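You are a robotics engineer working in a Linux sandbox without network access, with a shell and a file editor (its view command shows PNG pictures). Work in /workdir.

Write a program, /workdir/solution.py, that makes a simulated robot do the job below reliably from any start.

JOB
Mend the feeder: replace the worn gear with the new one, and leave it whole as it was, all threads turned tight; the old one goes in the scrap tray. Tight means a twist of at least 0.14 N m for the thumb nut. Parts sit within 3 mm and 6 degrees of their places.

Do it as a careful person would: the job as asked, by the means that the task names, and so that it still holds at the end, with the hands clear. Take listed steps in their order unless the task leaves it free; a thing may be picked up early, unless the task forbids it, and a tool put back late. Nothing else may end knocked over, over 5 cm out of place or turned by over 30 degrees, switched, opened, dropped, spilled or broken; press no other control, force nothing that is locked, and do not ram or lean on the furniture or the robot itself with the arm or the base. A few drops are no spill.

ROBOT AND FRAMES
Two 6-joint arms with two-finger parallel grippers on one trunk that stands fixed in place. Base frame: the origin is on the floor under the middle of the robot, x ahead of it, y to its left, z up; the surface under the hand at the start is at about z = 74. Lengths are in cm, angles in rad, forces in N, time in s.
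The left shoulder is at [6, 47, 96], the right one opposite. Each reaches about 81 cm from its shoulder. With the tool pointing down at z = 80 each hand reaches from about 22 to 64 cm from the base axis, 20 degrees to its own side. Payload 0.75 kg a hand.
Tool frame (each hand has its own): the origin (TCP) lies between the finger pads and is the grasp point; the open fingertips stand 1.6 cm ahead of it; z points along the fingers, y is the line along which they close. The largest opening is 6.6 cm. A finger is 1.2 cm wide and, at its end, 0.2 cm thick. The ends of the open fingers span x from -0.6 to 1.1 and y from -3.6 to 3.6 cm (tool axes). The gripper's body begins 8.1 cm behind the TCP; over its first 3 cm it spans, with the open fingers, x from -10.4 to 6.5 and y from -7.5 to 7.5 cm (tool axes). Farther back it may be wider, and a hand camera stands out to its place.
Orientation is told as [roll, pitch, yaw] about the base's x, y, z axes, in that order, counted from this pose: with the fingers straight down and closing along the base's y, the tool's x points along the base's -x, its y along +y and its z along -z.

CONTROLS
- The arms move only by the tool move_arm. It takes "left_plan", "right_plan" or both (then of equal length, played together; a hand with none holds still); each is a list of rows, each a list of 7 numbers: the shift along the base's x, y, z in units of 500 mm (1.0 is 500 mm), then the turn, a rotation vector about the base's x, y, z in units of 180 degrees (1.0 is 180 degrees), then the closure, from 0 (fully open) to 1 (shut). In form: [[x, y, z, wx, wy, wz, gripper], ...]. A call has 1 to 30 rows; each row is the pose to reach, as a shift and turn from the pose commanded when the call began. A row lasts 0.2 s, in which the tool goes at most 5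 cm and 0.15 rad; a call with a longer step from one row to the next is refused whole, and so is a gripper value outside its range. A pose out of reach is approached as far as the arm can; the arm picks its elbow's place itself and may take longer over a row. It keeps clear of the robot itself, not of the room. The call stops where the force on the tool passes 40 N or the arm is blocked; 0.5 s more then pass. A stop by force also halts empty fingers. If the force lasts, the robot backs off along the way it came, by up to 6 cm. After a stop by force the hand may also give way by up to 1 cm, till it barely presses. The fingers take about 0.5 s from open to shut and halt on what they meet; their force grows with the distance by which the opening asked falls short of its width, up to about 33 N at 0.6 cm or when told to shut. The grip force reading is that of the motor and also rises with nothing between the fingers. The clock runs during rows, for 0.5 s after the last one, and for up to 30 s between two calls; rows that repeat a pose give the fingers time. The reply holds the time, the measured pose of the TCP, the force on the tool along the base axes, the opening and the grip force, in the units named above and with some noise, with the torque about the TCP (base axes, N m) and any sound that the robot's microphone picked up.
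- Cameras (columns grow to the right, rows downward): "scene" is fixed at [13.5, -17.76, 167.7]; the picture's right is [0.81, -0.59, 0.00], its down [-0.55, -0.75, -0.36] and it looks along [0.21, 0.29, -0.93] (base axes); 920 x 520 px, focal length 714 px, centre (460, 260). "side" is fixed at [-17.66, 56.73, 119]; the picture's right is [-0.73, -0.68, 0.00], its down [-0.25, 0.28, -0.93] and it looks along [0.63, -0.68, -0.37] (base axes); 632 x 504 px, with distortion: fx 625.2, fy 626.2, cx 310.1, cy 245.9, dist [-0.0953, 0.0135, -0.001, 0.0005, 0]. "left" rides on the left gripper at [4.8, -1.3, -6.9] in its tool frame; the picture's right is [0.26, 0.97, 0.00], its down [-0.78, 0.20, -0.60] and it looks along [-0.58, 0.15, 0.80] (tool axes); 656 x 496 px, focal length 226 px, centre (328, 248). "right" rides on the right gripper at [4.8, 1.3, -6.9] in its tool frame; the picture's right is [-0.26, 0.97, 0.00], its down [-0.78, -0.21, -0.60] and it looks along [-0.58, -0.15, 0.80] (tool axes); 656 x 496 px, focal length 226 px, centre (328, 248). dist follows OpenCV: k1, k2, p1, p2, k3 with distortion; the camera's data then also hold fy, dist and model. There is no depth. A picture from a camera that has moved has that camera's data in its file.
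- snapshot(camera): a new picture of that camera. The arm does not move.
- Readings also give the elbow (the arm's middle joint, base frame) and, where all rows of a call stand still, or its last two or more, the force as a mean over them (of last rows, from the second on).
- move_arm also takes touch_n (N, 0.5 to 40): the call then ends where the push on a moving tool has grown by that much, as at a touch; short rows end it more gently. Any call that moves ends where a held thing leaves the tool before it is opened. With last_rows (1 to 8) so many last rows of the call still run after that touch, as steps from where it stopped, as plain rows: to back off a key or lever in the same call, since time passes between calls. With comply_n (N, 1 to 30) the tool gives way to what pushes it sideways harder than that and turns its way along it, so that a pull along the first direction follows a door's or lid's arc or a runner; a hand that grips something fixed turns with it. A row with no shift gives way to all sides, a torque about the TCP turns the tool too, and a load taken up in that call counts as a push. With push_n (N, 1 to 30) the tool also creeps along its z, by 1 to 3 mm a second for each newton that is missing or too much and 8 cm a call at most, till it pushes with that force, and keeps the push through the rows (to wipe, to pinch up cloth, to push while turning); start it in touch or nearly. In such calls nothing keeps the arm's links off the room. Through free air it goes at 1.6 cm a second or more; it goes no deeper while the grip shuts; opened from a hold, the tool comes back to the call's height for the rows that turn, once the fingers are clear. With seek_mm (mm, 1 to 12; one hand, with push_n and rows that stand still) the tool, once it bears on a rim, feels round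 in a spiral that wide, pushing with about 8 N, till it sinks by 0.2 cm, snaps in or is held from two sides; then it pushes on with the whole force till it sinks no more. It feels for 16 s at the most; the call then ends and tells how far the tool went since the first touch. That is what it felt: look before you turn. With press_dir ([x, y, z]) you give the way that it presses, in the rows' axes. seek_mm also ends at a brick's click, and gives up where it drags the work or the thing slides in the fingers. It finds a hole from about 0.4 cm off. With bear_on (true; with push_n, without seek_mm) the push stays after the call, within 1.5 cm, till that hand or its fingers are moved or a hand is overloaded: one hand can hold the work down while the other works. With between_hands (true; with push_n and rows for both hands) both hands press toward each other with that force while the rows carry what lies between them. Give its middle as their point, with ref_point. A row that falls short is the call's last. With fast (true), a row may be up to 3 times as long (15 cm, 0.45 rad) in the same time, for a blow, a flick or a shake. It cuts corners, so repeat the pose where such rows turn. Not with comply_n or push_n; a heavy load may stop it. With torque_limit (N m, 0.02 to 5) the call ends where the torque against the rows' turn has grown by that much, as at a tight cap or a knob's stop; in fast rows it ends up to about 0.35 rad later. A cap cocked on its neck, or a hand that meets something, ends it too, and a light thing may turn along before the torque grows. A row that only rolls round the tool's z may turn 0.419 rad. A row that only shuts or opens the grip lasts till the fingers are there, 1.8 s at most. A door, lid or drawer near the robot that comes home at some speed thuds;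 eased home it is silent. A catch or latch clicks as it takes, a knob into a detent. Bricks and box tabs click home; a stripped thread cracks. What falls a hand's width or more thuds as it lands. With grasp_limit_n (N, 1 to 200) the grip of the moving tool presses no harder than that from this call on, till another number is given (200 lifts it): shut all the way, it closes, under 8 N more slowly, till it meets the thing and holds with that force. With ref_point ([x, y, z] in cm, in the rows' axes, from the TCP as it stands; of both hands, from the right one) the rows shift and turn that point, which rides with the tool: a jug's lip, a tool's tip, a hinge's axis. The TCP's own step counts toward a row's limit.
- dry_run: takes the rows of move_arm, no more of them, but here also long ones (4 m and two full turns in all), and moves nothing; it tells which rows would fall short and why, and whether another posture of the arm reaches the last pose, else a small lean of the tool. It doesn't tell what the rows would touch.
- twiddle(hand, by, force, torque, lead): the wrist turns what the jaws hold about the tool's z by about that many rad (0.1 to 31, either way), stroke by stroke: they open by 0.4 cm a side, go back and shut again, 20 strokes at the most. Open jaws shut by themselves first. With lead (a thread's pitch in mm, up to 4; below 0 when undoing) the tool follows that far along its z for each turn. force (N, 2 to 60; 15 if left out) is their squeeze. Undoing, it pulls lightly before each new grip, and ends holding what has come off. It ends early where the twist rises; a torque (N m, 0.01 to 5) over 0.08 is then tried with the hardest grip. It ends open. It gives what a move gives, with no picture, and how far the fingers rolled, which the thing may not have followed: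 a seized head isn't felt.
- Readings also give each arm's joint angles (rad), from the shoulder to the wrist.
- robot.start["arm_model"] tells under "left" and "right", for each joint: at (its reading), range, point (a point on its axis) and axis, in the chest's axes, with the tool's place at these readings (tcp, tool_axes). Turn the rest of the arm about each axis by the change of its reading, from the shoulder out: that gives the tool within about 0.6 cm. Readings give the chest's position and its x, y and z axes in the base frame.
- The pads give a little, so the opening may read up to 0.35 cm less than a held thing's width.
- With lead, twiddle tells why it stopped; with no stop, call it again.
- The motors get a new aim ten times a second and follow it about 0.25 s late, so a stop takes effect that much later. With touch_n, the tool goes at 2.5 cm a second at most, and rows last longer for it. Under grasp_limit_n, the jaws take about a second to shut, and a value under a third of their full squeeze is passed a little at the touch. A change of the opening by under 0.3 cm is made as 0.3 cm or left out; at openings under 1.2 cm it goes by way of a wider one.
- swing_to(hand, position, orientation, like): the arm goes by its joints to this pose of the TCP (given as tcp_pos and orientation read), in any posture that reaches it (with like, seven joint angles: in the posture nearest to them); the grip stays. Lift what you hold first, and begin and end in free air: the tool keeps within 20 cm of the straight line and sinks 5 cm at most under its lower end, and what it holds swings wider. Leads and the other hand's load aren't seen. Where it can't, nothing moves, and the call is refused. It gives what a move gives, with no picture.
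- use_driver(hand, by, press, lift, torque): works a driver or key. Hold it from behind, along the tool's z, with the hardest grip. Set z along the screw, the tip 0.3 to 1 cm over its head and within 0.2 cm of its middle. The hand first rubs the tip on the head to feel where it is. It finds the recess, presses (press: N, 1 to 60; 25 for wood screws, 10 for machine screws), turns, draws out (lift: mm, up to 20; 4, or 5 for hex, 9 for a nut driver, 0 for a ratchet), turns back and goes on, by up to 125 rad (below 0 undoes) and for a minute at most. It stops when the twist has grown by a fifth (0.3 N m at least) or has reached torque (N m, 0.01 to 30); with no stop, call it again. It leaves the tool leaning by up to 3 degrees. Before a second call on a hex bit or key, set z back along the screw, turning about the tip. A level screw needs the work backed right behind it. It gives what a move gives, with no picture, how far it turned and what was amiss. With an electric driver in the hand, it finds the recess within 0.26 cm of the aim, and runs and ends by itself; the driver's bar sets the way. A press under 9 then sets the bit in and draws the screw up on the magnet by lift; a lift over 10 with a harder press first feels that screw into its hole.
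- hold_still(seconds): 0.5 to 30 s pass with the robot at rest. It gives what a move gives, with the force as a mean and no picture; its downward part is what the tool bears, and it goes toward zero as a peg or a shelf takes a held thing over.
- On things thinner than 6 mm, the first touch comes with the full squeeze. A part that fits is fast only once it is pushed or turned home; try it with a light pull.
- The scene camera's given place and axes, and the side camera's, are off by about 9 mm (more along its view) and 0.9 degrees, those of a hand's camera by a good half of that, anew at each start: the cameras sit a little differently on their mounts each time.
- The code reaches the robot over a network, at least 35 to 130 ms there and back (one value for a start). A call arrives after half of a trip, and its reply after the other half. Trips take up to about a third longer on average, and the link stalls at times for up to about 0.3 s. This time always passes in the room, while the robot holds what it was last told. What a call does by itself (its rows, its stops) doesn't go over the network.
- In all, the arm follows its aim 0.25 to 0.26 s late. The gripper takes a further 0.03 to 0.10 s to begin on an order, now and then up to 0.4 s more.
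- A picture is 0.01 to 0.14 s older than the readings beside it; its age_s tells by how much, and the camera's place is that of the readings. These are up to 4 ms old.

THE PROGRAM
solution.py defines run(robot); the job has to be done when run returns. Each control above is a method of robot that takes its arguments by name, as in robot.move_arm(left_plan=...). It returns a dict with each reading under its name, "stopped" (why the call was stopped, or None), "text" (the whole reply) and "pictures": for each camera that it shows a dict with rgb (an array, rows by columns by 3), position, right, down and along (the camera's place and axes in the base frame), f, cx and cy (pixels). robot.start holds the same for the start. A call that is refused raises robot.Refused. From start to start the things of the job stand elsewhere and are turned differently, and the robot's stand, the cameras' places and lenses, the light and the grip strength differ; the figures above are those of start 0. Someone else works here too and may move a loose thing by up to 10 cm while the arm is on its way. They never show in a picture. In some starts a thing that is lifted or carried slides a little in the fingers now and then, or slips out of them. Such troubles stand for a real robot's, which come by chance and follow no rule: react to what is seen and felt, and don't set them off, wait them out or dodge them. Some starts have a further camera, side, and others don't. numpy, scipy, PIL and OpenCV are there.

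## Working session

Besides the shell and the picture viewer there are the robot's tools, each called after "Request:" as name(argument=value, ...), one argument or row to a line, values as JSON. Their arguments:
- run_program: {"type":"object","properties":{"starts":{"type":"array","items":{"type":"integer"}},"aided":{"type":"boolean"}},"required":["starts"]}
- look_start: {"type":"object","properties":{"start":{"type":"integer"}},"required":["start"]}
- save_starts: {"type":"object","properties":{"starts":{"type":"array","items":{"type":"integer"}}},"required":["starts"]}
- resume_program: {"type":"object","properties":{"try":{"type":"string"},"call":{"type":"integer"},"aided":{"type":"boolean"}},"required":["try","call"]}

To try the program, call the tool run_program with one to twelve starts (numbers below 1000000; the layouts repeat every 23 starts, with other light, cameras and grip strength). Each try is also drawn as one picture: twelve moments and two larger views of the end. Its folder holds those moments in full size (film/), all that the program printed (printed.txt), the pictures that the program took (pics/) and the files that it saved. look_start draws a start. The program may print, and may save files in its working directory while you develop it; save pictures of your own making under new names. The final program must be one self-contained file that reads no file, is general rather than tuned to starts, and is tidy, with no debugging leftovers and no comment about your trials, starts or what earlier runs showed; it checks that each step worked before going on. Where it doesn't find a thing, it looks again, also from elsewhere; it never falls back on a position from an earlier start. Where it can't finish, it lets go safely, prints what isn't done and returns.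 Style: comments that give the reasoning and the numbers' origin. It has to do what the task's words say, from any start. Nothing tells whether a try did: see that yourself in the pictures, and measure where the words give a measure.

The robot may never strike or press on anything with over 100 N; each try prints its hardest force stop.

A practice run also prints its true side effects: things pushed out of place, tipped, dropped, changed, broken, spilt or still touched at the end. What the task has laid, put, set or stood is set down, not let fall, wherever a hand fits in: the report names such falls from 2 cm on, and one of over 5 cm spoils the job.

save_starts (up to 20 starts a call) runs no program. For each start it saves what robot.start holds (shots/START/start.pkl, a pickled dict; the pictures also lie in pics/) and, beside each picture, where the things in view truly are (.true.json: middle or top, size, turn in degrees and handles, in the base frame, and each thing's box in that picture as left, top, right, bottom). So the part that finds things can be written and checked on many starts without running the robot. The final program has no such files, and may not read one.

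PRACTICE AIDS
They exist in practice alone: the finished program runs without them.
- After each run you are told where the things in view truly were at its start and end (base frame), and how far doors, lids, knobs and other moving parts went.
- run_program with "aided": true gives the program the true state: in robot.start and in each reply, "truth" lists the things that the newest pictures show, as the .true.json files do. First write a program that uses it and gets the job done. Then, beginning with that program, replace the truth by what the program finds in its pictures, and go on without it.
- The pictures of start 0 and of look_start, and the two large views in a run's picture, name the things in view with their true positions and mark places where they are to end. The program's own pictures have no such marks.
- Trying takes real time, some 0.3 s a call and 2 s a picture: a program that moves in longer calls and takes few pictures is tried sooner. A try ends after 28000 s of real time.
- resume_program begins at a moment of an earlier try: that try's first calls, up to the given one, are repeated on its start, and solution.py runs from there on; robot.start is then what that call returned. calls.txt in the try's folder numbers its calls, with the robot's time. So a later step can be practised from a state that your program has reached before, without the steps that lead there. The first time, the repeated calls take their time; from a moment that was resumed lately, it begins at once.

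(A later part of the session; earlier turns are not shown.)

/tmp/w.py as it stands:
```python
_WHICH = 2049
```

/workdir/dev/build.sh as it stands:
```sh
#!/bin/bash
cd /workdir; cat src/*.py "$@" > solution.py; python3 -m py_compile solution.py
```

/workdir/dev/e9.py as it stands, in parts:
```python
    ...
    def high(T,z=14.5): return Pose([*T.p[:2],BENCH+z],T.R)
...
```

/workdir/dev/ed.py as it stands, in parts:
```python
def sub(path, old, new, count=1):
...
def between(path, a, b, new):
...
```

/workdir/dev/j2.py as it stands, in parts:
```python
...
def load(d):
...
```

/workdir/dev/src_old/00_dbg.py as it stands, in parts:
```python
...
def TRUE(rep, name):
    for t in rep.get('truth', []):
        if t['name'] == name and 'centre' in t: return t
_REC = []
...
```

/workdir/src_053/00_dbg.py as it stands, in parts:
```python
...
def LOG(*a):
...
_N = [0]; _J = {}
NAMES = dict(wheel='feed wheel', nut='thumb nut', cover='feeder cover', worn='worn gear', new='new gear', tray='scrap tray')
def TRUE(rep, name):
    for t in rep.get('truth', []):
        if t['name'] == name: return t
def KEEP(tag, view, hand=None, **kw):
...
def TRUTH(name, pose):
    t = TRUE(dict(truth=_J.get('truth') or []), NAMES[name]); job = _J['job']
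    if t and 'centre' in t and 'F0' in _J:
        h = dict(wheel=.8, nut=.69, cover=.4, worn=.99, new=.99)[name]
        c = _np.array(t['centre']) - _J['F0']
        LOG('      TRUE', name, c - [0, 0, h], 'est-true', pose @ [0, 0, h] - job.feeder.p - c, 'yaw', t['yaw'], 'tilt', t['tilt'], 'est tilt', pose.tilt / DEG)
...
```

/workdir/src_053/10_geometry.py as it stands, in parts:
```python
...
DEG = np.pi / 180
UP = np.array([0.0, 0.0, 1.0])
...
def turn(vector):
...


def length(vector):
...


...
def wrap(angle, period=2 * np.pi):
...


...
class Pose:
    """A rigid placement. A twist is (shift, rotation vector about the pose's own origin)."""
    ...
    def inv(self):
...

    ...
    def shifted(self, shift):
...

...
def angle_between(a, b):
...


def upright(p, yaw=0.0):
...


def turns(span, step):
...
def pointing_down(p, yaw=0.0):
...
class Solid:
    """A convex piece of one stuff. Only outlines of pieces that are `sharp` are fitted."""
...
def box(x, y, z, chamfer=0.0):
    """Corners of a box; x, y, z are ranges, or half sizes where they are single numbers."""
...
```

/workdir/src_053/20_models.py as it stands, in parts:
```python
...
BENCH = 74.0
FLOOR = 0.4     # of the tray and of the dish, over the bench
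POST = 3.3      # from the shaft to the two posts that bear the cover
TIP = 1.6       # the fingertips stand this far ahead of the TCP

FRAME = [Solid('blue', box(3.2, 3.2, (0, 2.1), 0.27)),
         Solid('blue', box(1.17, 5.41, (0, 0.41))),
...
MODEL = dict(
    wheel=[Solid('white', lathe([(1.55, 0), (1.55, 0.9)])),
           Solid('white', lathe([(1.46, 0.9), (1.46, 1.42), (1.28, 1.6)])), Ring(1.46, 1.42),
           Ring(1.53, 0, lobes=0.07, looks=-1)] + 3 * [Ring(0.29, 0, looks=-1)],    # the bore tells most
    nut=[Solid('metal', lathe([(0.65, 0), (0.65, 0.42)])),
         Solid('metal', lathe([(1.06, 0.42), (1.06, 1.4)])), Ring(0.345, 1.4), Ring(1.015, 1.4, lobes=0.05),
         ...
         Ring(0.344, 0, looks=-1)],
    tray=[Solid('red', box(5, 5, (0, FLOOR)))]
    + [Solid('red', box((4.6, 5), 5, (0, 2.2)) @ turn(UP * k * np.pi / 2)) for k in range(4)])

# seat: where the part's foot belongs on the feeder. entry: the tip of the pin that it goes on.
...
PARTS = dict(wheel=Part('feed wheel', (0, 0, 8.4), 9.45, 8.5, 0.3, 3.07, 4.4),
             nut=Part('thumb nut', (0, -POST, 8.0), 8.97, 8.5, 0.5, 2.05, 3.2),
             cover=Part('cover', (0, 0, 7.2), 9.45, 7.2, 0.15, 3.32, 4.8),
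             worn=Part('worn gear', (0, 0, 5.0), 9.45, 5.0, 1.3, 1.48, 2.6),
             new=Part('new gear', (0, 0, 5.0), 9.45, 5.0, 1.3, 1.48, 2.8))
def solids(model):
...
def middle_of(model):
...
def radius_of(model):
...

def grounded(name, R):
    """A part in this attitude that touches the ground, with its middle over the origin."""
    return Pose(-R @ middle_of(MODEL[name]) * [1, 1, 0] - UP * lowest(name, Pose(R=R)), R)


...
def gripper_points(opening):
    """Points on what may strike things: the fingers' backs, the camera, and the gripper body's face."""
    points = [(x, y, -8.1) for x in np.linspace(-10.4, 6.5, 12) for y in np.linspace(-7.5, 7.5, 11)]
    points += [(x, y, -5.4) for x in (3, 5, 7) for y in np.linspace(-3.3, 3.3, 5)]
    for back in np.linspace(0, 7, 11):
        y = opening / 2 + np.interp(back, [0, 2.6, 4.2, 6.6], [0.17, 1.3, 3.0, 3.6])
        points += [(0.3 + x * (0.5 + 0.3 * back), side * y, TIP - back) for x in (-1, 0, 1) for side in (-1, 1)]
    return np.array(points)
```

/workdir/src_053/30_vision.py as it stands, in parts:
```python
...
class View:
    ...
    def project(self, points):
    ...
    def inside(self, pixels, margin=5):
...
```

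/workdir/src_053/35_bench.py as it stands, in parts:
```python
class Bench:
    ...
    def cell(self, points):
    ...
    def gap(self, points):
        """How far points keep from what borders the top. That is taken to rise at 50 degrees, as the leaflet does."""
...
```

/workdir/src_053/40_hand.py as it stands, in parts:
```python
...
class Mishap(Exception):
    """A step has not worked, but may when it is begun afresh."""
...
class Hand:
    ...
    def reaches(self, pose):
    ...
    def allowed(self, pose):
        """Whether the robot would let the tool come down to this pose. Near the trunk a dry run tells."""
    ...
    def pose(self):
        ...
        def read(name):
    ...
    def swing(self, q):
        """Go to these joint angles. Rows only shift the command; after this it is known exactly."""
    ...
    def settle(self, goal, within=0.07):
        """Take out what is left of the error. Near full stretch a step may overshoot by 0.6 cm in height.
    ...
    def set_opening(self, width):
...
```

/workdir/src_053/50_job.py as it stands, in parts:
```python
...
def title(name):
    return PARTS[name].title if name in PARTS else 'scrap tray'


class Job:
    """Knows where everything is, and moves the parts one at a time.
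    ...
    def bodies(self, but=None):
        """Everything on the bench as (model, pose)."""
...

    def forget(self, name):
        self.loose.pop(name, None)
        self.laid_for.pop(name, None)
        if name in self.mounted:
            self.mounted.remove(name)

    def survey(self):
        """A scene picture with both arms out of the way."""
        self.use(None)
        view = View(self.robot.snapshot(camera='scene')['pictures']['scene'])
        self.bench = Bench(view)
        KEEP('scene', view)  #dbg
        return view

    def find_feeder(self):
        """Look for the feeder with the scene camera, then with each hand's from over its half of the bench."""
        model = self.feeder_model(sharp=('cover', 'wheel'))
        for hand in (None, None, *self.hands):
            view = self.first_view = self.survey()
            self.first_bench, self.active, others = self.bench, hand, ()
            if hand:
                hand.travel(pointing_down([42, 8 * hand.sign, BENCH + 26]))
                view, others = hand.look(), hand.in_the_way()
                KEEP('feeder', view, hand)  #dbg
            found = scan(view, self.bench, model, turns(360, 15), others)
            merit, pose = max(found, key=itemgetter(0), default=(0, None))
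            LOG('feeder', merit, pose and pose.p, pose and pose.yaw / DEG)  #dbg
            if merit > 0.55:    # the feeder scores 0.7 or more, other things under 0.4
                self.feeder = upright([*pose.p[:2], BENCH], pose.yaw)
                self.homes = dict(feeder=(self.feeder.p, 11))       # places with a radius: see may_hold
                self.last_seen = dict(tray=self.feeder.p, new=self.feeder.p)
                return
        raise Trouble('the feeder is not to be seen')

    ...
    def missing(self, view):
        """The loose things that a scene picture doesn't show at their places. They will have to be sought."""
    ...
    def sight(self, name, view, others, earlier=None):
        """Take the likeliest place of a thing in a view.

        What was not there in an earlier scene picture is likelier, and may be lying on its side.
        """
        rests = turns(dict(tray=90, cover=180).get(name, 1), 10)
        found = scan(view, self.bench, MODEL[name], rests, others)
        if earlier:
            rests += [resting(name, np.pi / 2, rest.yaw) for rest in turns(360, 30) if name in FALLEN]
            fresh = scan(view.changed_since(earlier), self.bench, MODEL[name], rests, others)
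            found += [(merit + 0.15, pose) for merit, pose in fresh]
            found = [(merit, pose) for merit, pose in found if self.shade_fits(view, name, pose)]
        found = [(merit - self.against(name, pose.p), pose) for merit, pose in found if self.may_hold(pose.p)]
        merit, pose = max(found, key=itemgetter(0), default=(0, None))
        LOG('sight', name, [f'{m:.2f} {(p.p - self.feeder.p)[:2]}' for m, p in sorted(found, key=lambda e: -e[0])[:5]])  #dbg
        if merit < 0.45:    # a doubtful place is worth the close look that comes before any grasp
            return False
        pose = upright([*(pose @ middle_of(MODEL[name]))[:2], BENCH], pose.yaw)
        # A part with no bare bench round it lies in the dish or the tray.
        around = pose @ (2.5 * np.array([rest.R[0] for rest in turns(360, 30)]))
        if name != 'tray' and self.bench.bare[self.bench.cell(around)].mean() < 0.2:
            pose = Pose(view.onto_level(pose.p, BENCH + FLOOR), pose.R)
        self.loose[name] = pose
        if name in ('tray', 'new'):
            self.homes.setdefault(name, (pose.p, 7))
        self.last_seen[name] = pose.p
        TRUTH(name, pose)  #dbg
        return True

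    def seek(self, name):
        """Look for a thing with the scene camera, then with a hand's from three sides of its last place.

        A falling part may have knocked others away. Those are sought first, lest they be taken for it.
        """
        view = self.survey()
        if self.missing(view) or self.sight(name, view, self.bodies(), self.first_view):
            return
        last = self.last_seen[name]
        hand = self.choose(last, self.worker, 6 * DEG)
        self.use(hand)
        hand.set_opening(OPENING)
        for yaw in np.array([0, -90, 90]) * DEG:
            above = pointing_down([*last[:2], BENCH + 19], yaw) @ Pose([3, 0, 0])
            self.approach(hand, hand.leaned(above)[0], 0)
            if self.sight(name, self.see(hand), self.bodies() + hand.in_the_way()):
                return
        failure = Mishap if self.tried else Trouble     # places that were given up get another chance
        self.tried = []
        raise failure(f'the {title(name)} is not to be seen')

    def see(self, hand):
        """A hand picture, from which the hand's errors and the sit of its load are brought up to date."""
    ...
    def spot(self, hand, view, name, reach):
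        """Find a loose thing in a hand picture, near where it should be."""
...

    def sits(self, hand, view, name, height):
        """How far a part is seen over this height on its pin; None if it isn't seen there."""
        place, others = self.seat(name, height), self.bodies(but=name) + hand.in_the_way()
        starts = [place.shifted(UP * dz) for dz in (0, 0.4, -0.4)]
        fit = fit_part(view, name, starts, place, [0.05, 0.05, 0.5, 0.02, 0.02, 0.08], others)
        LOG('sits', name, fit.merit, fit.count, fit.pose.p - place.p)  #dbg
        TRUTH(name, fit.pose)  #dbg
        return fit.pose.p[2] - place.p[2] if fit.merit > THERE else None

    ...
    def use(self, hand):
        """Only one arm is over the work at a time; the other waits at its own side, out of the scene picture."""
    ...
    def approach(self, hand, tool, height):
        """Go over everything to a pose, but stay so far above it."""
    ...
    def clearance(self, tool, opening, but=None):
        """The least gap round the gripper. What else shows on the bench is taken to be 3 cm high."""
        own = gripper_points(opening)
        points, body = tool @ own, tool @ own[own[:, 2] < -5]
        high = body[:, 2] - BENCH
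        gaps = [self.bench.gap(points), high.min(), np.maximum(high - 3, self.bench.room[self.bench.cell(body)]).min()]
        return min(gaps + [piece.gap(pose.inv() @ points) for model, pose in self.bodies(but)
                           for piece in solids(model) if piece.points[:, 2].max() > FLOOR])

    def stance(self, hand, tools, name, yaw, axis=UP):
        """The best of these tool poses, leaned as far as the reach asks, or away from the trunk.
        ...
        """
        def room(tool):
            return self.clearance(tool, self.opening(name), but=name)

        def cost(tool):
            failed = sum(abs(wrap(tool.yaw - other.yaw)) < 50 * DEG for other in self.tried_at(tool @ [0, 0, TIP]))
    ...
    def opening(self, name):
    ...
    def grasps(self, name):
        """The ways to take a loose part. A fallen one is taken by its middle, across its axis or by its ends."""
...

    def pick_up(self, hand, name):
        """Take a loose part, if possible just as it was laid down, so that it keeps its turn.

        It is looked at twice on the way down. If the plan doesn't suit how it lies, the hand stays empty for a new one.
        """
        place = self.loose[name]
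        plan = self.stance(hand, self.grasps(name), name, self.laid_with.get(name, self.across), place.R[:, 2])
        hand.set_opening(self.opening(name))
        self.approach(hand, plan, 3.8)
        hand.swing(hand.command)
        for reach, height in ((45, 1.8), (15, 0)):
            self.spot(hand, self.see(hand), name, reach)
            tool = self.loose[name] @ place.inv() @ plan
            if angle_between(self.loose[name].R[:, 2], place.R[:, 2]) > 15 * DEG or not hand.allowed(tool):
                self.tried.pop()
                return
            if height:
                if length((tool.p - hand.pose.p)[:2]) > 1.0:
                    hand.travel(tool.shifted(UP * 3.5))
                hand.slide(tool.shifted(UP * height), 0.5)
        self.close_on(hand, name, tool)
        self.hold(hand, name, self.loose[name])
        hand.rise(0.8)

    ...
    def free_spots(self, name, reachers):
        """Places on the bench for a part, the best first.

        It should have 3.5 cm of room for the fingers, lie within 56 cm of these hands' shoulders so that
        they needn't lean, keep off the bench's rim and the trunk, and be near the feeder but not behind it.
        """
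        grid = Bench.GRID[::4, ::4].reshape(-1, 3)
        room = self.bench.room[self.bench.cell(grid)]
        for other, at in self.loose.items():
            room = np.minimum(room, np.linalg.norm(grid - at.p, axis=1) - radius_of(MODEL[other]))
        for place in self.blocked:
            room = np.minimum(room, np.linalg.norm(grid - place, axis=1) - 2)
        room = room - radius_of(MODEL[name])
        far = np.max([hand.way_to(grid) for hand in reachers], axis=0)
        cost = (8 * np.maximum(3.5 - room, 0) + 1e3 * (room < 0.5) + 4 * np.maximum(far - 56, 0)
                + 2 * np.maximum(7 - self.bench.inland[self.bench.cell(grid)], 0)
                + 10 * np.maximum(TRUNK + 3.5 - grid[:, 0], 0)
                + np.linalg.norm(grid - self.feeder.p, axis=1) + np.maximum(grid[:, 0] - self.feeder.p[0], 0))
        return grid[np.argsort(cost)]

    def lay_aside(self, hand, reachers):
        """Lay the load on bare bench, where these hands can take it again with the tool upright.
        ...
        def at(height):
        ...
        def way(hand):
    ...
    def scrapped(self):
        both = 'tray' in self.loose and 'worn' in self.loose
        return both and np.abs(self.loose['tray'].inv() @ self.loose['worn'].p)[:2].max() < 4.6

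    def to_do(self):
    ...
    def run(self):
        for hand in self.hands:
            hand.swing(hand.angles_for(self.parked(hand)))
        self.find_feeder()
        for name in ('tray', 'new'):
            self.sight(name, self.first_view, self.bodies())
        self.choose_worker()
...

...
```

```bash
cd /workdir/dev && python3 - <<'E'
from ed import *
sub('M', "POST = 3.3 ", "RIM = 1.2       # of the dish\nPOST = 3.3 ")
sub('M', '''    tray=[Solid('red', box(5, 5, (0, FLOOR)))]
    + [Solid('red', box((4.6, 5), 5, (0, 2.2)) @ turn(UP * k * np.pi / 2)) for k in range(4)])
''', '''    tray=open_box('red', 5.0, 2.2),
    dish=open_box('grey', 4.25, RIM))
INSIDE = dict(tray=4.6, dish=3.85)      # from their middles to their walls
''')
sub('M', '''FRAME = [Solid('blue', box(3.2''', '''
def open_box(stuff, half, height):
    walls = [box((half - 0.4, half), half, (0, height)) @ turn(UP * k * np.pi / 2) for k in range(4)]
    return [Solid(stuff, points) for points in (box(half, half, (0, FLOOR)), *walls)]


FRAME = [Solid('blue', box(3.2''')
sub('M', '''the fingers' backs, the camera, and the gripper body's face."""
''', '''the gripper body's face, the camera, the fingertips' way and their backs."""
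''')
sub('M', '''    for back in np.linspace(0, 7, 11):
''', '''    points += [(x, y, TIP) for x in (-0.2, 0.3, 0.8) for y in np.linspace(-opening / 2, opening / 2, 11)]
    for back in np.linspace(0, 7, 11):
''')
sub('J', "else 'scrap tray'", "else dict(tray='scrap tray', dish='spares dish')[name]")
sub('J', "self.last_seen = dict(tray=self.feeder.p, new=self.feeder.p)", "self.last_seen = dict.fromkeys(('tray', 'dish', 'new'), self.feeder.p)")
sub('J', "dict(tray=90, cover=180)", "dict(tray=90, dish=90, cover=180)")
sub('J', "for name in ('tray', 'new'):\n            self.sight", "for name in ('tray', 'dish', 'new'):\n            self.sight")
sub('D', "tray='scrap tray')", "tray='scrap tray', dish='spares dish')")
sub('D', "new=.99)[name]", "new=.99, tray=1.1, dish=.6)[name]")
sub('D', "if t['name'] == name: return t", "if t['name'] == name and 'centre' in t: return t")
E
cd /workdir; ls runs/04[2-6]_start*/pics/003_scene.png runs/05[2-3]_start*/pics/003_scene.png | wc -l; ls dev/s*.py; sed -n 1,40p dev/first.py
```

```text
63
dev/s1.py
dev/s2.py
dev/s3.py
dev/s4.py
dev/s5.py
dev/story.py
import sys,glob,re
for run in sys.argv[1:]:
  for d in sorted(glob.glob(f'runs/{run}_start*')):
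    try: L=open(d+'/log.txt').read().split('\n')
    except: continue
    i=[k for k,l in enumerate(L) if l.startswith('MOVE fasten nut')]
    if not i: continue
    und=[l for l in L if l.startswith('undone')]
    L=L[i[0]:]
    sh=[l for l in L if l.startswith('shut')]
    sc=[l.split() for l in L if l.startswith('  screw')]
    print(d[5:], 'undone',und[-1].split()[1], 'end',sc[-1][2], 'shut B',re.search(r'B (\S+)',sh[0])[1], 'z',re.search(r'p \[(.*?)\]',sh[0])[1].split()[2],'lead',re.search(r'lead \[(.*)\]',sh[0])[1].split()[1], '|', ' '.join(f'{s[-1]}({s[-3]})' for s in sc[:6]))
```

```bash
cd /workdir/dev && python3 - <<'E'
from ed import *
sub('M', '''def grounded(name, R):''', '''def highest(name, pose):
    return max((pose @ piece.points)[:, 2].max() for piece in solids(MODEL[name]))


def gap_between(points, bodies):
    """How far points keep from these bodies; floors and feet don't count."""
    return min((piece.gap(pose.inv() @ points) for model, pose in bodies
                for piece in solids(model) if piece.points[:, 2].max() > FLOOR), default=np.inf)


def grounded(name, R):''')
sub('J', '''        gaps = [self.bench.gap(points), high.min(), np.maximum(high - 3, self.bench.room[self.bench.cell(body)]).min()]
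        return min(gaps + [piece.gap(pose.inv() @ points) for model, pose in self.bodies(but)
                           for piece in solids(model) if piece.points[:, 2].max() > FLOOR])
''', '''        unknown = np.maximum(high - 3, self.bench.room[self.bench.cell(body)])
        return min(self.bench.gap(points), high.min(), unknown.min(), gap_between(points, self.bodies(but)))

    def room(self, name, tool):
        return self.clearance(tool, self.opening(name), but=name)
''')
sub('J', '''        def room(tool):
            return self.clearance(tool, self.opening(name), but=name)

        def cost(tool):''', '''        room = partial(self.room, name)

        def cost(tool):''')
sub('J', '''    def forget(self, name):
        self.loose.pop''', '''    def inside(self, holder, place):
        """How far a place is within the walls of the tray or the dish."""
        if holder not in self.loose:
            return -np.inf
        return INSIDE[holder] - np.abs(self.loose[holder].inv() @ place)[:2].max()

    def forget(self, name):
        self.loose.pop''')
sub('J', '''        """A scene picture with both arms out of the way."""
        self.use(None)
''', '''        """A scene picture with both arms out of the way. The dish is only an obstacle, so it is never missed."""
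        self.use(None)
        self.forget('dish')
''')
sub('J', '''        # A part with no bare bench round it lies in the dish or the tray.
        around = pose @ (2.5 * np.array([rest.R[0] for rest in turns(360, 30)]))
        if name != 'tray' and self.bench.bare[self.bench.cell(around)].mean() < 0.2:
''', '''        if name in PARTS and any(self.inside(holder, pose.p) > 0 for holder in INSIDE):
''')
sub('J', '''        if self.missing(view) or self.sight(name, view, self.bodies(), self.first_view):
            return
''', '''        if self.missing(view):
            return
        self.sight('dish', view, self.bodies())
        if self.sight(name, view, self.bodies(), self.first_view):
            return
''')
sub('J', '''    def sits(self, hand, view, name, height):''', '''    def spot_walls(self, hand, view, place):
        """Find the tray or the dish in a hand picture, if it has a wall within the fingers' way round a place."""
        for holder in INSIDE:
            if abs(self.inside(holder, place)) < 3:
                known = self.loose[holder]
                with suppress(Mishap):
                    self.spot(hand, view, holder, 45)
                self.loose.setdefault(holder, known)

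    def sits(self, hand, view, name, height):''')
sub('J', '''    def pick_up(self, hand, name):''', '''    def over_rim(self, name, tool):
        """A grasp that would meet the dish is raised over its rim, if the pads then still find upright faces."""
        place, points = self.loose[name], tool @ gripper_points(self.opening(name))
        level = BENCH + RIM + 0.25      # the hand's height is known to 0.2 cm
        square = abs(place.R[2, 2]) > 0.9 or abs(place.R[:, 2] @ tool.R[:, 1]) > 0.5
        cramped = 'dish' in self.loose and gap_between(points, [(MODEL['dish'], self.loose['dish'])]) < 0.4
        if cramped and square and highest(name, place) > level + 0.25:
            return tool.shifted(UP * max(level - points[:, 2].min(), 0))
        return tool

    def pick_up(self, hand, name):''')
between('J', '''        place = self.loose[name]
        plan = self.stance(''', '''            if height:
                if length(''', '''        place, tools = self.loose[name], [self.over_rim(name, tool) for tool in self.grasps(name)]
        plan = self.stance(hand, tools, name, self.laid_with.get(name, self.across), place.R[:, 2])
        least_room = min(self.room(name, plan), 0.45) - 0.3
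        hand.set_opening(self.opening(name))
        self.approach(hand, plan, 3.8)
        hand.swing(hand.command)
        for reach, height in ((45, 1.8), (15, 0)):
            view = self.see(hand)
            self.spot_walls(hand, view, place.p)
            self.spot(hand, view, name, reach)
            tool = self.loose[name] @ place.inv() @ plan
            tipped = angle_between(self.loose[name].R[:, 2], place.R[:, 2]) > 15 * DEG
            if tipped or self.room(name, tool) < least_room or not hand.allowed(tool):
                LOG('REPLAN', tipped, self.room(name, tool), least_room)  #dbg
                self.tried.pop()
                return
''')
sub('J', '''        for other, at in self.loose.items():
            room = np.minimum(room, np.linalg.norm(grid - at.p, axis=1) - radius_of(MODEL[other]))
''', '''        for other in self.loose.keys() - {'dish'}:
            room = np.minimum(room, np.linalg.norm(grid - self.loose[other].p, axis=1) - radius_of(MODEL[other]))
''')
sub('J', '''        both = 'tray' in self.loose and 'worn' in self.loose
        return both and np.abs(self.loose['tray'].inv() @ self.loose['worn'].p)[:2].max() < 4.6
''', '''        return 'worn' in self.loose and self.inside('tray', self.loose['worn'].p) > 0
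''')
E
cd /workdir; cat > dev/j4.py <<'E'
"""dish in first views"""
import sys,pickle,glob,json,time,numpy as np
src=''.join(open(f).read() for f in sorted(glob.glob('/workdir/src/*.py')))
G=dict(OFFLINE=True,__name__='x'); exec(src,G); globals().update({k:v for k,v in G.items() if not k.startswith('__')})
out=[]
G['LOG']=lambda *a: out.append(a)
truth={}
for s in range(23):
    t=json.load(open(glob.glob(f'/workdir/shots/{s}/pics/*scene.true.json')[0])); t=t if isinstance(t,list) else t.get('things',t)
    truth[s]={x['name']:x for x in t if 'centre' in x}
files=sorted(glob.glob('/workdir/runs/04[2-6]_start*/pics/003_scene.png')+glob.glob('/workdir/runs/05[2-3]_start*/pics/003_scene.png'))
for fn in files[int(sys.argv[1])::2]:
    s=int(fn.split('start')[1].split('/')[0])
    pic=dict(json.load(open(fn[:-4]+'.json')),rgb=cv2.imread(fn)[...,::-1])
    class R:
        start=pickle.load(open('/workdir/shots/8/start.pkl','rb'))
        Refused=Exception
        def snapshot(self,camera): return dict(pictures=dict(scene=pic))
    G['KEEP']=lambda *a,**k:0; G['TRUTH']=lambda *a:0
    j=Job(R()); j.find_feeder(); out.clear()
    t0=time.time()
    for n in ('tray','dish','new'): j.sight(n,j.first_view,j.bodies())
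    T=truth[s%23].get('spares dish'); d=j.loose.get('dish'); g=j.loose.get('new')
    print(s,s%23,'%.1fs'%(time.time()-t0),[o[2][:4] for o in out if o[:2]==('sight','dish')][0],d and g and (d.p-g.p),T and d and round(wrap(d.yaw/DEG-T['yaw'],90),1),[o[2][0][:4] for o in out if o[:2]==('sight','new')],flush=True)
E
(python3 dev/j4.py 0 > /tmp/a0 2>&1 & python3 dev/j4.py 1 > /tmp/a1 2>&1; wait); cat /tmp/a0 /tmp/a1 | cut -c1-190
```

```text
Still running in the background as job /tmp/bash_jobs.1000/fdf67841d61c (pid 18534).
```

```bash
cat /tmp/a0 /tmp/a1 | cut -c1-190; top -bn1 | head -12
```

```text
2013 12 6.0s ['0.71 [ 3.92 16.15]', '0.23 [-1.48 31.39]', '0.22 [-1.49 33.6 ]', '0.20 [-1.49 33.6 ]'] [ 0.37  0.36 -0.4 ] -0.1 ['0.77']
2015 14 6.6s ['0.73 [-8.01 10.05]', '0.72 [-8.01 10.07]', '0.34 [-12.15  10.19]', '0.28 [-12.29   1.89]'] [ 0.04  0.05 -0.4 ] -1.6 ['0.82']
2017 16 3.9s ['0.73 [-4.8  18.12]', '0.08 [-1.28 31.36]', '0.06 [-24.04  -7.61]'] [-0.  -0.  -0.4] -0.9 ['0.85']
2019 18 6.4s ['0.68 [-1.21 14.38]', '0.28 [  3.94 -12.35]', '0.25 [-4.59 13.26]', '0.13 [-1.86 31.65]'] [ 0.05 -0.03 -0.4 ] 0.6 ['0.79']
2021 20 7.7s ['0.74 [-10.62   4.36]', '0.74 [-10.62   4.36]', '0.74 [-10.62   4.36]', '0.52 [-10.89   3.83]'] [ 0.06 -0.05 -0.4 ] -1.4 ['0.76']
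2023 22 6.8s ['0.74 [-12.53   6.04]', '0.74 [-12.53   6.04]', '0.27 [-19.53   4.8 ]', '0.15 [-23.8  -12.52]'] [-0.02  0.01 -0.4 ] -0.1 ['0.77']
2024 0 4.9s ['0.72 [-12.23   8.32]', '0.25 [10.59 -9.84]', '0.21 [-1.82 31.81]', '0.14 [ -4.19 -25.88]'] [-0.04 -0.01 -0.4 ] 0.4 ['0.81']
2027 3 6.8s ['0.77 [-8.26  6.88]', '0.76 [-8.34  6.86]', '0.62 [-8.29  7.08]', '0.54 [-8.6   7.81]'] [ 0.03  0.02 -0.4 ] 0.7 ['0.77']
2029 5 5.3s ['0.64 [-12.99  11.18]', '0.64 [-12.99  11.18]', '0.64 [-12.99  11.18]', '0.64 [-12.99  11.18]'] [ 0.03 -0.   -0.4 ] -0.4 ['0.84']
2031 7 4.7s ['0.72 [-9.37 15.21]', '0.72 [-9.37 15.21]', '0.23 [-11.2   18.02]', '0.16 [  5.71 -25.82]'] [ 0.1   0.03 -0.4 ] -0.3 ['0.79']
2033 9 5.8s ['0.74 [-16.06   5.55]', '0.48 [-15.72   6.81]', '0.47 [-16.63   5.72]', '0.35 [-19.78   6.31]'] [ 0.05 -0.04 -0.4 ] -0.0 ['0.77']
2035 11 4.4s ['0.68 [-15.34  13.39]', '0.68 [-15.34  13.39]', '0.20 [-20.44  12.34]', '0.09 [-20.45  17.28]'] [ 0.12 -0.09 -0.4 ] 0.4 ['0.76']
2028 4 3.9s ['0.71 [-13.23  14.49]', '0.26 [-17.32  10.38]', '0.07 [-1.22 34.05]', '-0.00 [-1.51 34.06]'] [ 0.18 -0.1  -0.4 ] -1.0 ['0.75']
1203 7 5.1s ['0.71 [-9.21 14.97]', '0.71 [-9.28 14.92]', '0.47 [-8.79 14.2 ]', '0.24 [-1.56 31.53]'] [ 0.02  0.01 -0.4 ] -0.3 ['0.82']
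1206 10 6.0s ['0.75 [-8.21  9.57]', '0.74 [-8.29  9.63]', '0.26 [-11.96   9.62]', '0.21 [-1.45 31.93]'] [ 0.09  0.04 -0.4 ] -0.2 ['0.85']
1212 16 6.9s ['0.75 [-4.33 18.43]', '0.73 [-4.52 18.46]', '0.73 [-4.52 18.45]', '0.73 [-4.52 18.46]'] [ 0.19 -0.01 -0.4 ] -1.6 ['0.78']
2028 4 4.3s ['0.71 [-13.23  14.49]', '0.26 [-17.32  10.38]', '0.07 [-1.22 34.04]', '-0.00 [-1.51 34.06]'] [ 0.18 -0.1  -0.4 ] -1.0 ['0.75']
2048 1 4.2s ['0.73 [ 3.44 14.36]', '0.73 [ 3.43 14.36]', '0.25 [-10.27   6.96]', '0.22 [-1.59 31.65]'] [ 0.56  0.31 -0.4 ] -0.3 ['0.83']
2050 3 4.6s ['0.68 [-8.18  6.94]', '0.68 [-8.18  6.94]', '0.16 [  2.36 -14.52]'] [-0.06  0.03 -0.4 ] -0.2 ['0.84']
2052 5 6.4s ['0.71 [-13.17  11.08]', '0.69 [-13.03  11.  ]', '0.34 [-11.7    7.98]', '0.32 [-17.83   9.59]'] [-0.02  0.02 -0.4 ] 0.4 ['0.76']
2054 7 7.0s ['0.76 [-9.15 14.61]', '0.71 [-9.48 14.75]', '0.27 [-7.57 11.87]', '0.20 [  5.84 -25.49]'] [ 0.28 -0.17 -0.4 ] 0.4 ['0.77']
2056 9 5.4s ['0.69 [-16.2   5.6]', '0.40 [-20.02   6.04]', '0.35 [-16.81   5.76]', '0.26 [-20.01   9.13]'] [ 0.51 -0.19 -0.4 ] -0.6 ['0.74']
2058 11 4.6s ['0.67 [-14.83  13.  ]', '0.41 [-15.96  12.38]', '0.22 [-19.62  12.18]', '0.21 [-19.61  10.56]'] [ 0.13  0.05 -0.4 ] 0.7 ['0.78']
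1151 1 5.2s ['0.76 [ 3.64 14.85]', '0.70 [ 3.57 14.57]', '0.26 [ 4.5 23.1]', '0.22 [ 2.08 14.17]'] [ 0.24  0.33 -0.4 ] 0.0 ['0.76']
2052 5 6.5s ['0.72 [-13.16  11.08]', '0.69 [-13.03  11.  ]', '0.34 [-17.84   9.54]', '0.33 [-11.71   7.98]'] [-0.02  0.02 -0.4 ] 0.4 ['0.76']
2056 9 5.8s ['0.69 [-16.2   5.6]', '0.39 [-20.02   6.07]', '0.35 [-16.81   5.76]', '0.26 [-20.01   9.13]'] [ 0.51 -0.19 -0.4 ] -0.6 ['0.74']
2060 13 5.9s ['0.77 [-11.95   7.01]', '0.77 [-11.95   7.01]', '0.24 [-11.38  10.61]', '0.17 [-1.24 31.69]'] [ 0.02  0.01 -0.4 ] -1.0 ['0.84']
2062 15 5.4s ['0.70 [-12.71  12.33]', '0.70 [-12.7   12.33]', '0.68 [-12.93  12.28]', '0.36 [-12.38  10.82]'] [ 0.07  0.04 -0.4 ] 0.5 ['0.78']
2064 17 4.5s ['0.71 [-8.13  9.2 ]', '0.71 [-8.13  9.2 ]', '0.71 [-8.12  9.21]', '0.71 [-8.12  9.2 ]'] [ 0.16  0.01 -0.4 ] 0.2 ['0.83']
2014 13 5.3s ['0.73 [-12.33   6.73]', '0.72 [-12.32   6.8 ]', '0.32 [-17.71   6.9 ]', '0.28 [-21.33   3.88]'] [-0.45  0.21 -0.4 ] 0.8 ['0.50']
2016 15 6.1s ['0.76 [-12.83  12.41]', '0.76 [-12.83  12.41]', '0.23 [-17.79  11.73]', '0.22 [14.   -9.09]'] [ 0.14 -0.05 -0.4 ] 0.1 ['0.78']
2018 17 5.3s ['0.70 [-8.32  9.24]', '0.70 [-8.32  9.24]', '0.20 [-17.85   7.52]', '0.20 [-17.84   7.5 ]'] [ 0.04  0.   -0.4 ] -0.3 ['0.85']
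2020 19 6.4s ['0.68 [-10.7   12.52]', '0.68 [-10.7   12.52]', '0.28 [-8.63  9.74]', '0.23 [-7.85 14.65]'] [ 0.02 -0.01 -0.4 ] -0.1 ['0.81']
2022 21 6.4s ['0.74 [-0.87 11.87]', '0.73 [-1.03 11.86]', '0.30 [-2.99  8.61]', '0.24 [-12.88  -9.08]'] [ 0.07  0.01 -0.4 ] -0.6 ['0.77']
2025 1 7.6s ['0.70 [ 3.66 14.21]', '0.70 [ 3.66 14.21]', '0.24 [12.21 14.15]', '0.19 [-1.02 31.58]'] [ 0.48  0.25 -0.4 ] -1.2 ['0.67']
2026 2 6.5s ['0.73 [-7.64  9.82]', '0.73 [-7.64  9.82]', '0.24 [-11.67  17.4 ]', '0.20 [ 3.78 23.71]'] [ 0.01 -0.   -0.4 ] 0.4 ['0.76']
2028 4 4.7s ['0.71 [-13.23  14.49]', '0.26 [-17.32  10.39]', '0.07 [-1.22 34.04]', '-0.00 [-1.51 34.06]'] [ 0.18 -0.1  -0.4 ] -1.0 ['0.75']
2030 6 5.1s ['0.71 [-14.79   9.52]', '0.70 [-14.91   9.5 ]', '0.33 [-19.56   8.91]', '0.24 [-19.55   5.95]'] [ 0.02 -0.01 -0.4 ] 0.5 ['0.83']
2032 8 4.3s ['0.73 [-10.54  11.96]', '0.73 [-10.68  12.01]', '0.25 [-17.03 -13.58]', '0.16 [-1.43 31.79]'] [ 0.12 -0.01 -0.4 ] 0.6 ['0.80']
2034 10 5.7s ['0.70 [-8.49  9.57]', '0.41 [-9.62  9.55]', '0.31 [-8.46  6.16]', '0.26 [-8.51 13.14]'] [-0.    0.01 -0.4 ] 0.3 ['0.82']
2036 12 5.3s ['0.74 [ 3.93 16.51]', '0.20 [-2.05 31.84]', '0.10 [-2.35 31.82]', '-0.18 [32.66 28.96]'] [ 0.08  0.01 -0.4 ] 0.4 ['0.79']
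1200 4 4.5s ['0.75 [-13.49  14.29]', '0.74 [-13.53  14.31]', '0.28 [-17.18   6.4 ]', '0.14 [-17.31  18.46]'] [ 0.2   0.05 -0.4 ] 0.6 ['0.81']
1204 8 4.4s ['0.69 [-10.19  12.17]', '0.68 [-10.19  12.17]', '0.31 [ -7.97 -17.05]', '0.29 [-11.45   8.66]'] [ 0.12 -0.04 -0.4 ] -1.6 ['0.83']
1209 13 5.2s ['0.78 [-12.13   6.63]', '0.78 [-12.14   6.63]', '0.30 [-11.86   9.16]', '0.29 [-17.54   6.94]'] [-0.07 -0.02 -0.4 ] 0.2 ['0.81']
1214 18 5.9s ['0.71 [-1.29 14.72]', '0.69 [-1.15 14.48]', '0.26 [-4.54 13.34]', '0.17 [-1.81 31.78]'] [-0.03  0.29 -0.4 ] 1.0 ['0.77']
2047 0 5.0s ['0.71 [-12.4   8.3]', '0.70 [-12.48   8.26]', '0.27 [-11.18   9.38]', '0.25 [12.03 13.67]'] [ 0.15 -0.16 -0.4 ] 1.7 ['0.82']
2049 2 6.4s ['0.78 [-7.54  9.87]', '0.72 [-7.62 10.18]', '0.48 [-8.44  9.48]'] [ 0.13 -0.14 -0.4 ] -0.0 ['0.80']
2051 4 5.0s ['0.64 [-13.4   14.59]', '0.63 [-13.57  14.67]', '0.55 [-13.11  14.47]', '0.48 [-13.72  14.1 ]'] [-0.26  0.49 -0.4 ] -1.1 ['0.63']
2053 6 5.4s ['0.69 [-14.91   9.63]', '0.50 [-14.78   9.07]', '0.32 [-16.    9.4]', '0.30 [-19.73   8.99]'] [-0.02 -0.01 -0.4 ] 0.2 ['0.77']
2055 8 5.9s ['0.72 [-10.61  11.76]', '0.72 [-10.61  11.76]', '0.32 [ -4.17 -17.53]', '0.22 [ -3.51 -17.39]'] [-0.05  0.06 -0.4 ] 0.5 ['0.54']
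2057 10 5.5s ['0.72 [-8.32  9.35]', '0.28 [-8.22  6.09]', '0.26 [-4.46  9.39]', '0.21 [-1.54 31.43]'] [-0.05 -0.03 -0.4 ] 0.2 ['0.86']
1148 21 4.2s ['0.72 [-0.91 11.25]', '0.72 [-0.91 11.24]', '0.19 [-1.61 31.26]', '0.18 [-19.58 -10.52]'] [ 0.14 -0.06 -0.4 ] -0.2 ['0.84']
1174 1 5.6s ['0.67 [ 3.61 14.58]', '0.22 [11.91 -1.03]', '0.21 [ 0.9  23.33]', '0.21 [ 3.29 23.33]'] [-0.02  0.04 -0.4 ] -0.5 ['0.78']
2055 8 6.2s ['0.72 [-10.61  11.76]', '0.72 [-10.61  11.76]', '0.30 [ -4.17 -17.54]', '0.23 [ -3.51 -17.39]'] [-0.05  0.05 -0.4 ] 0.5 ['0.54']
2059 12 4.1s ['0.65 [ 3.78 15.63]', '0.39 [ 3.24 15.66]', '0.30 [-1.37 30.73]', '0.20 [-14.6    2.87]'] [ 0.38  0.18 -0.4 ] -0.1 ['0.82']
2061 14 6.6s ['0.64 [-8.36 10.14]', '0.64 [-8.37 10.14]', '0.30 [-7.44 13.34]', '0.30 [-12.75   1.81]'] [-0.01  0.03 -0.4 ] 2.4 ['0.75']
2063 16 5.0s ['0.70 [-4.93 18.28]', '0.18 [-1.34 31.64]', '-0.50 [-19.57  53.79]'] [-0.    0.05 -0.4 ] -0.4 ['0.81']
2065 18 6.8s ['0.66 [-1.1  14.28]', '0.56 [-1.6 13.8]', '0.24 [-4.69 13.01]', '0.19 [-1.44 31.28]'] [-0.03  0.01 -0.4 ] 0.3 ['0.79']
top - 22:52:13 up 22:40,  0 users,  load average: 2.00, 1.79, 1.18
Tasks: 84 total, 3 running, 81 sleep, 0 d-sleep, 0 stopped, 0 zombie
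%Cpu(s): 97.6 us,  0.0 sy,  0.0 ni,  0.0 id,  0.0 wa,  0.0 hi,  0.0 si,  2.4 st 
MiB Mem :   3984.7 total,   3015.9 free,    793.9 used,    450.9 buff/cache     
MiB Swap:      0.0 total,      0.0 free,      0.0 used.   3190.9 avail Mem 

  PID USER      PR  NI    VIRT    RES    SHR S  %CPU  %MEM     TIME+ COMMAND
18539 agent     20   0  718000 251532  57688 R  98.3   6.2   9:33.57 python3.13
18540 agent     20   0  716364 249956  57752 R  98.3   6.1   9:33.94 python3.13
    1 root      10 -10   68104  15328   9992 S   0.0   0.4   8:49.30 process_a+
    2 root      20   0       0      0      0 S   0.0   0.0   0:00.03 kthreadd
    3 root      20   0       0      0      0 S   0.0   0.0   0:00.00 pool_work+
```

```bash
cd /workdir; grep -h 'sight new' runs/052_start*/log.txt | cut -c1-100; cat > dev/j5.py <<'E'
import sys
exec(open('/workdir/dev/j4.py').read().split('for fn in files')[0])
ims=[]
for s in (2014,2055,2051,2025,2056,2048):
    fn=[f for f in files if f'start{s}' in f][0]
    pic=dict(json.load(open(fn[:-4]+'.json')),rgb=cv2.imread(fn)[...,::-1])
    class R:
        start=pickle.load(open('/workdir/shots/8/start.pkl','rb'))
        Refused=Exception
        def snapshot(self,camera): return dict(pictures=dict(scene=pic))
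    G['KEEP']=lambda *a,**k:0; G['TRUTH']=lambda *a:0
    j=Job(R()); j.find_feeder(); out.clear()
    j.sight('new',j.first_view,j.bodies()); a=j.loose.pop('new'); j.last_seen['new']=j.feeder.p
    j.sight('dish',j.first_view,j.bodies()); j.sight('new',j.first_view,j.bodies())
    print(s,[o[2][:3] for o in out if o[:2]==('sight','new')],j.loose['dish'].p-j.feeder.p)
    u,v=j.first_view.project(j.loose['dish'].p).astype(int); ims.append(cv2.resize(cv2.imread(fn)[v-50:v+50,u-50:u+50],None,fx=2.5,fy=2.5,interpolation=cv2.INTER_CUBIC))
cv2.imwrite('/workdir/v/dishes.png',np.hstack(ims))
E
python3 dev/j5.py
```

```text
sight new ['0.86 [-0.88 11.4 ]', '0.86 [-0.88 11.4 ]', '0.27 [ 7.54 32.76]', '0.09 [-3.95 35.2 ]']
sight new ['0.79 [ 3.57 14.67]', '0.79 [ 3.57 14.67]', '0.27 [1.91 9.48]']
sight new ['0.78 [ 3.67 14.57]', '0.16 [-0.29 11.79]']
sight new ['0.78 [-13.04  11.15]', '0.78 [-13.04  11.15]', '0.30 [-11.67  15.6 ]', '0.25 [-8.78  9.4
sight new ['0.54 [-10.59  11.75]', '0.25 [-14.82   9.5 ]', '0.10 [ 1.94 30.26]', '0.08 [ 1.95 29.2 ]
sight new ['0.81 [-16.5    5.71]', '0.55 [-16.84   5.65]', '0.30 [-12.07   8.17]', '0.22 [-18.82   9
2014 [['0.52 [-4.95 15.03]', '0.50 [-11.91   6.54]', '0.49 [-11.93   6.54]'], ['0.52 [-4.95 15.03]', '0.50 [-11.91   6.54]', '0.49 [-11.93   6.54]']] [-12.33   6.73   0.  ]
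2055 [['0.54 [-10.59  11.75]', '0.33 [-10.12 -12.49]', '0.26 [-10.75 -15.92]'], ['0.54 [-10.59  11.75]', '0.33 [-10.12 -12.49]', '0.26 [-10.75 -15.92]']] [-10.61  11.76   0.  ]
2051 [['0.63 [-13.49  14.64]', '0.62 [-13.49  14.64]', '0.38 [-3.52 -8.55]'], ['0.63 [-13.23  14.21]', '0.60 [-13.04  14.39]', '0.38 [-3.52 -8.55]']] [-13.4   14.59   0.  ]
2025 [['0.76 [ 3.87 14.27]', '0.75 [ 3.74 14.37]', '0.36 [-13.4   13.95]'], ['0.67 [ 3.36 14.02]', '0.63 [ 3.24 14.3 ]', '0.36 [-13.4   13.95]']] [ 3.66 14.21  0.  ]
2056 [['0.81 [-16.5    5.71]', '0.58 [-16.83   5.6 ]', '0.30 [-12.07   8.17]'], ['0.74 [-16.63   5.79]', '0.61 [-16.8    5.58]', '0.29 [  3.36 -14.89]']] [-16.2   5.6   0. ]
2048 [['0.83 [ 3.44 14.42]', '0.83 [ 3.44 14.42]', '0.36 [-16.75   5.82]'], ['0.83 [ 2.97 14.11]', '0.83 [ 3.46 14.42]', '0.36 [-16.75   5.82]']] [ 3.44 14.36  0.  ]
```

View /workdir/v/dishes.png

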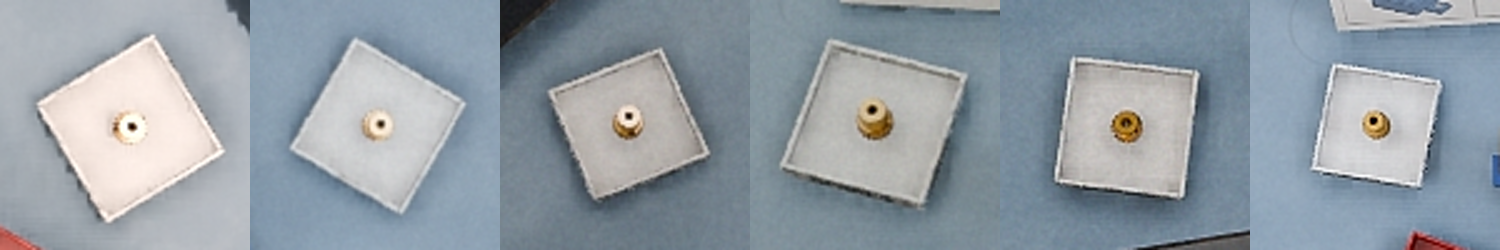

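```bash
cd /workdir/dev && python3 - <<'E'
from ed import *
sub('M', '''def open_box(stuff, half, height):
''', '''def open_box(stuff, half, height):
    """Four walls. The floor is left thin, lest it hide a part that is at first sought on the bench's level."""
''')
sub('M', "box(half, half, (0, FLOOR)), *walls", "box(half, half, (0, 0.02)), *walls")
sub('J', '''        for name in ('tray', 'dish', 'new'):
            self.sight(name, self.first_view, self.bodies())
''', '''        for name in ('tray', 'dish'):
            self.sight(name, self.first_view, self.bodies())
        self.last_seen['new'] = self.last_seen['dish']      # where spares are likeliest to be
        self.sight('new', self.first_view, self.bodies())
''')
sub('J', "dict.fromkeys(('tray', 'dish', 'new'), self.feeder.p)", "dict(tray=self.feeder.p, dish=self.feeder.p)")
E
cd /workdir; sed -i "s/j.sight('new',j.first_view,j.bodies()); a=/j.last_seen['new']=j.feeder.p; j.sight('tray',j.first_view,j.bodies()); j.sight('new',j.first_view,j.bodies()); a=/" dev/j5.py; python3 dev/j5.py; cat dev/x_tip.py | head -60
```

```text
2014 [['0.50 [-11.91   6.54]', '0.49 [-11.93   6.54]', '0.25 [-15.45  10.59]'], ['0.50 [-11.91   6.54]', '0.49 [-11.93   6.54]']] [-12.33   6.73   0.  ]
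2055 [['0.54 [-10.59  11.75]', '0.25 [-14.82   9.47]', '0.10 [ 1.94 30.26]'], ['0.54 [-10.59  11.75]']] [-10.61  11.76   0.  ]
2051 [['0.63 [-13.49  14.64]', '0.62 [-13.49  14.64]', '0.16 [-17.6   12.71]'], ['0.63 [-13.49  14.64]', '0.62 [-13.49  14.64]']] [-13.4   14.59   0.  ]
2025 [['0.76 [ 3.87 14.27]', '0.75 [ 3.74 14.37]', '0.23 [ 8.43 33.3 ]'], ['0.76 [ 3.87 14.27]', '0.75 [ 3.74 14.37]']] [ 3.66 14.21  0.  ]
2056 [['0.81 [-16.5    5.71]', '0.58 [-16.83   5.6 ]', '0.30 [-12.07   8.17]'], ['0.81 [-16.5    5.71]', '0.58 [-16.83   5.6 ]']] [-16.19   5.63   0.  ]
2048 [['0.83 [ 3.44 14.42]', '0.83 [ 3.44 14.42]', '0.22 [ 7.39 33.22]'], ['0.83 [ 3.44 14.42]', '0.83 [ 3.44 14.42]']] [ 3.46 14.35  0.  ]


def run(robot):
    """dev: tip each part over on purpose, and stand it up again"""
    job = Job(robot)
    for hand in job.hands:
        hand.swing(hand.angles_for(job.parked(hand)))
    view = job.find_feeder()
    job.worker = hand = min(job.hands, key=lambda hand: length(job.seat('nut').p - hand.shoulder))
    for name in ('tray', 'new'):
        job.sight(name, view, job.bodies())

    def tilt(name):
        return TRUE(dict(truth=_J['truth']), NAMES[name])['tilt']

    def looks(name):
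        for yaw in (0, 70, -120):
            at = job.loose[name] @ middle_of(MODEL[name])
            hand.set_opening(job.opening(name))
            tool = hand.leaned(pointing_down([*at[:2], BENCH + 5.5], job.across + yaw * DEG))[0]
            job.approach(hand, tool, 0)
            job.see(hand, name + '_look')

    real_grasps = Job.grasps
    for name in ('wheel', 'nut', 'cover', 'worn', 'new'):
        try:
            LOG('MOVE', name)
            job.move(name, 'bench')
            if name == 'cover':
                continue
            for up, goal in ((-1, 180), (1, 0)):
                _J['up'] = up
                for k in range(4):
                    if abs(tilt(name) - goal) < 10:
                        break
                    LOG('TURN', name, up, 'true tilt', tilt(name), f'#{_J["n"]}')
                    if up < 0 and not job.fallen(name):
                        def grasps(self, name):
                            place = self.loose[name]
                            middle, tools = place @ (middle_of(MODEL[name]) + 0.2 * UP), []
                            for yaw in self.across + np.arange(24) * np.pi / 12:
                                for pitch in (-LEAN, LEAN):
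                                    tool = pointing_down(middle, yaw) @ Pose(R=turn([0, pitch, 0])) @ Pose([-PAD, 0, 0.45 - TIP])
                                    tips = (tool @ fingers(0)[0].points)[:, 2].min() - lowest(name, place)
                                    tools.append(tool.shifted(UP * max(0.25 - tips, 0)))
                            return tools
                        Job.grasps, fallen = grasps, Job.fallen
                        Job.fallen = lambda self, name: True
                        try:
                            job.use(hand); job.pick_up(hand, name)
                        finally:
                            Job.grasps, Job.fallen = real_grasps, fallen
                    else:
                        job.use(hand); job.pick_up(hand, name)
                    job.lay_aside(hand, [hand])
                    if up < 0:
                        looks(name)
                        job.survey()
                LOG('TURNED', name, up, 'true tilt', tilt(name))
        except (Mishap, Trouble, robot.Refused) as mishap:
```

```bash
cd /workdir; cat > dev/x_dish.py <<'E'


# dev: drop a part into the dish again and again
_left, _rng = [], []
def _to_do(self):
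    if not _rng:
        _rng.append(np.random.default_rng(int(abs(self.robot.start['left_tcp_pos'][0] * 1e3 + self.robot.start['right_tcp_pos'][1] * 1e5))))
        _left.extend(_PLAN)
        _J['dish'] = self.loose['dish']
    held = {hand.held: hand for hand in self.hands if hand.held}
    steps = [('get clear of', self.upset, self.recover)] if self.upset else []
    steps += [('lay down', name, partial(self.lay_aside, hand, [hand])) for name, hand in held.items()]
    steps += [('find', name, partial(self.seek, name)) for name in ('tray', 'cover', 'wheel', 'new', 'worn', 'nut')
              if name not in [*self.mounted, *self.loose, *held]]
    if _left:
        steps.append((f'put on {len(_left)}', _left[0][0], partial(self.move, _left[0][0], 'feeder')))
    return steps
def _put_on(self, hand):
    rng, name = _rng[0], hand.held
    if _left.pop(0)[1] == 'lay':
        return self.lay_aside(hand, [hand])
    dish = self.loose.get('dish', _J['dish'])
    r = 3.85 - radius_of(MODEL[name]) - 0.35
    for _ in range(200):
        at = upright([0, 0, 0], rng.integers(4) * np.pi / 2) @ [r, r if rng.random() < 0.6 else rng.uniform(-r, r), 0]
        spot = dish @ at + UP * (1.3 + rng.uniform(0.4, 2.0))
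        pitch = rng.choice([0, 30, 45]) * DEG
        tool = pointing_down(spot, rng.uniform(-np.pi, np.pi)) @ Pose(R=turn([0, pitch * rng.choice([-1, 1]), 0])) @ Pose(-(hand.grip @ middle_of(MODEL[name])))
        if hand.reaches(tool) and self.clearance(tool, PARTS[name].opening) > 0.5:
            break
    self.approach(hand, tool, 1.0)
    hand.settle(tool)
    hand.held = None
    hand.set_opening(PARTS[name].opening)
    LOG('DROP', name, at, pitch / DEG)
    raise Mishap(f'the {title(name)} was dropped')
Job.to_do, Job.put_on = _to_do, _put_on
E
echo "_PLAN = [('new','drop')]*4+[('new','lay')]" > /tmp/w.py; dev/build.sh /tmp/w.py dev/x_dish.py
```

```text
(no output)
```

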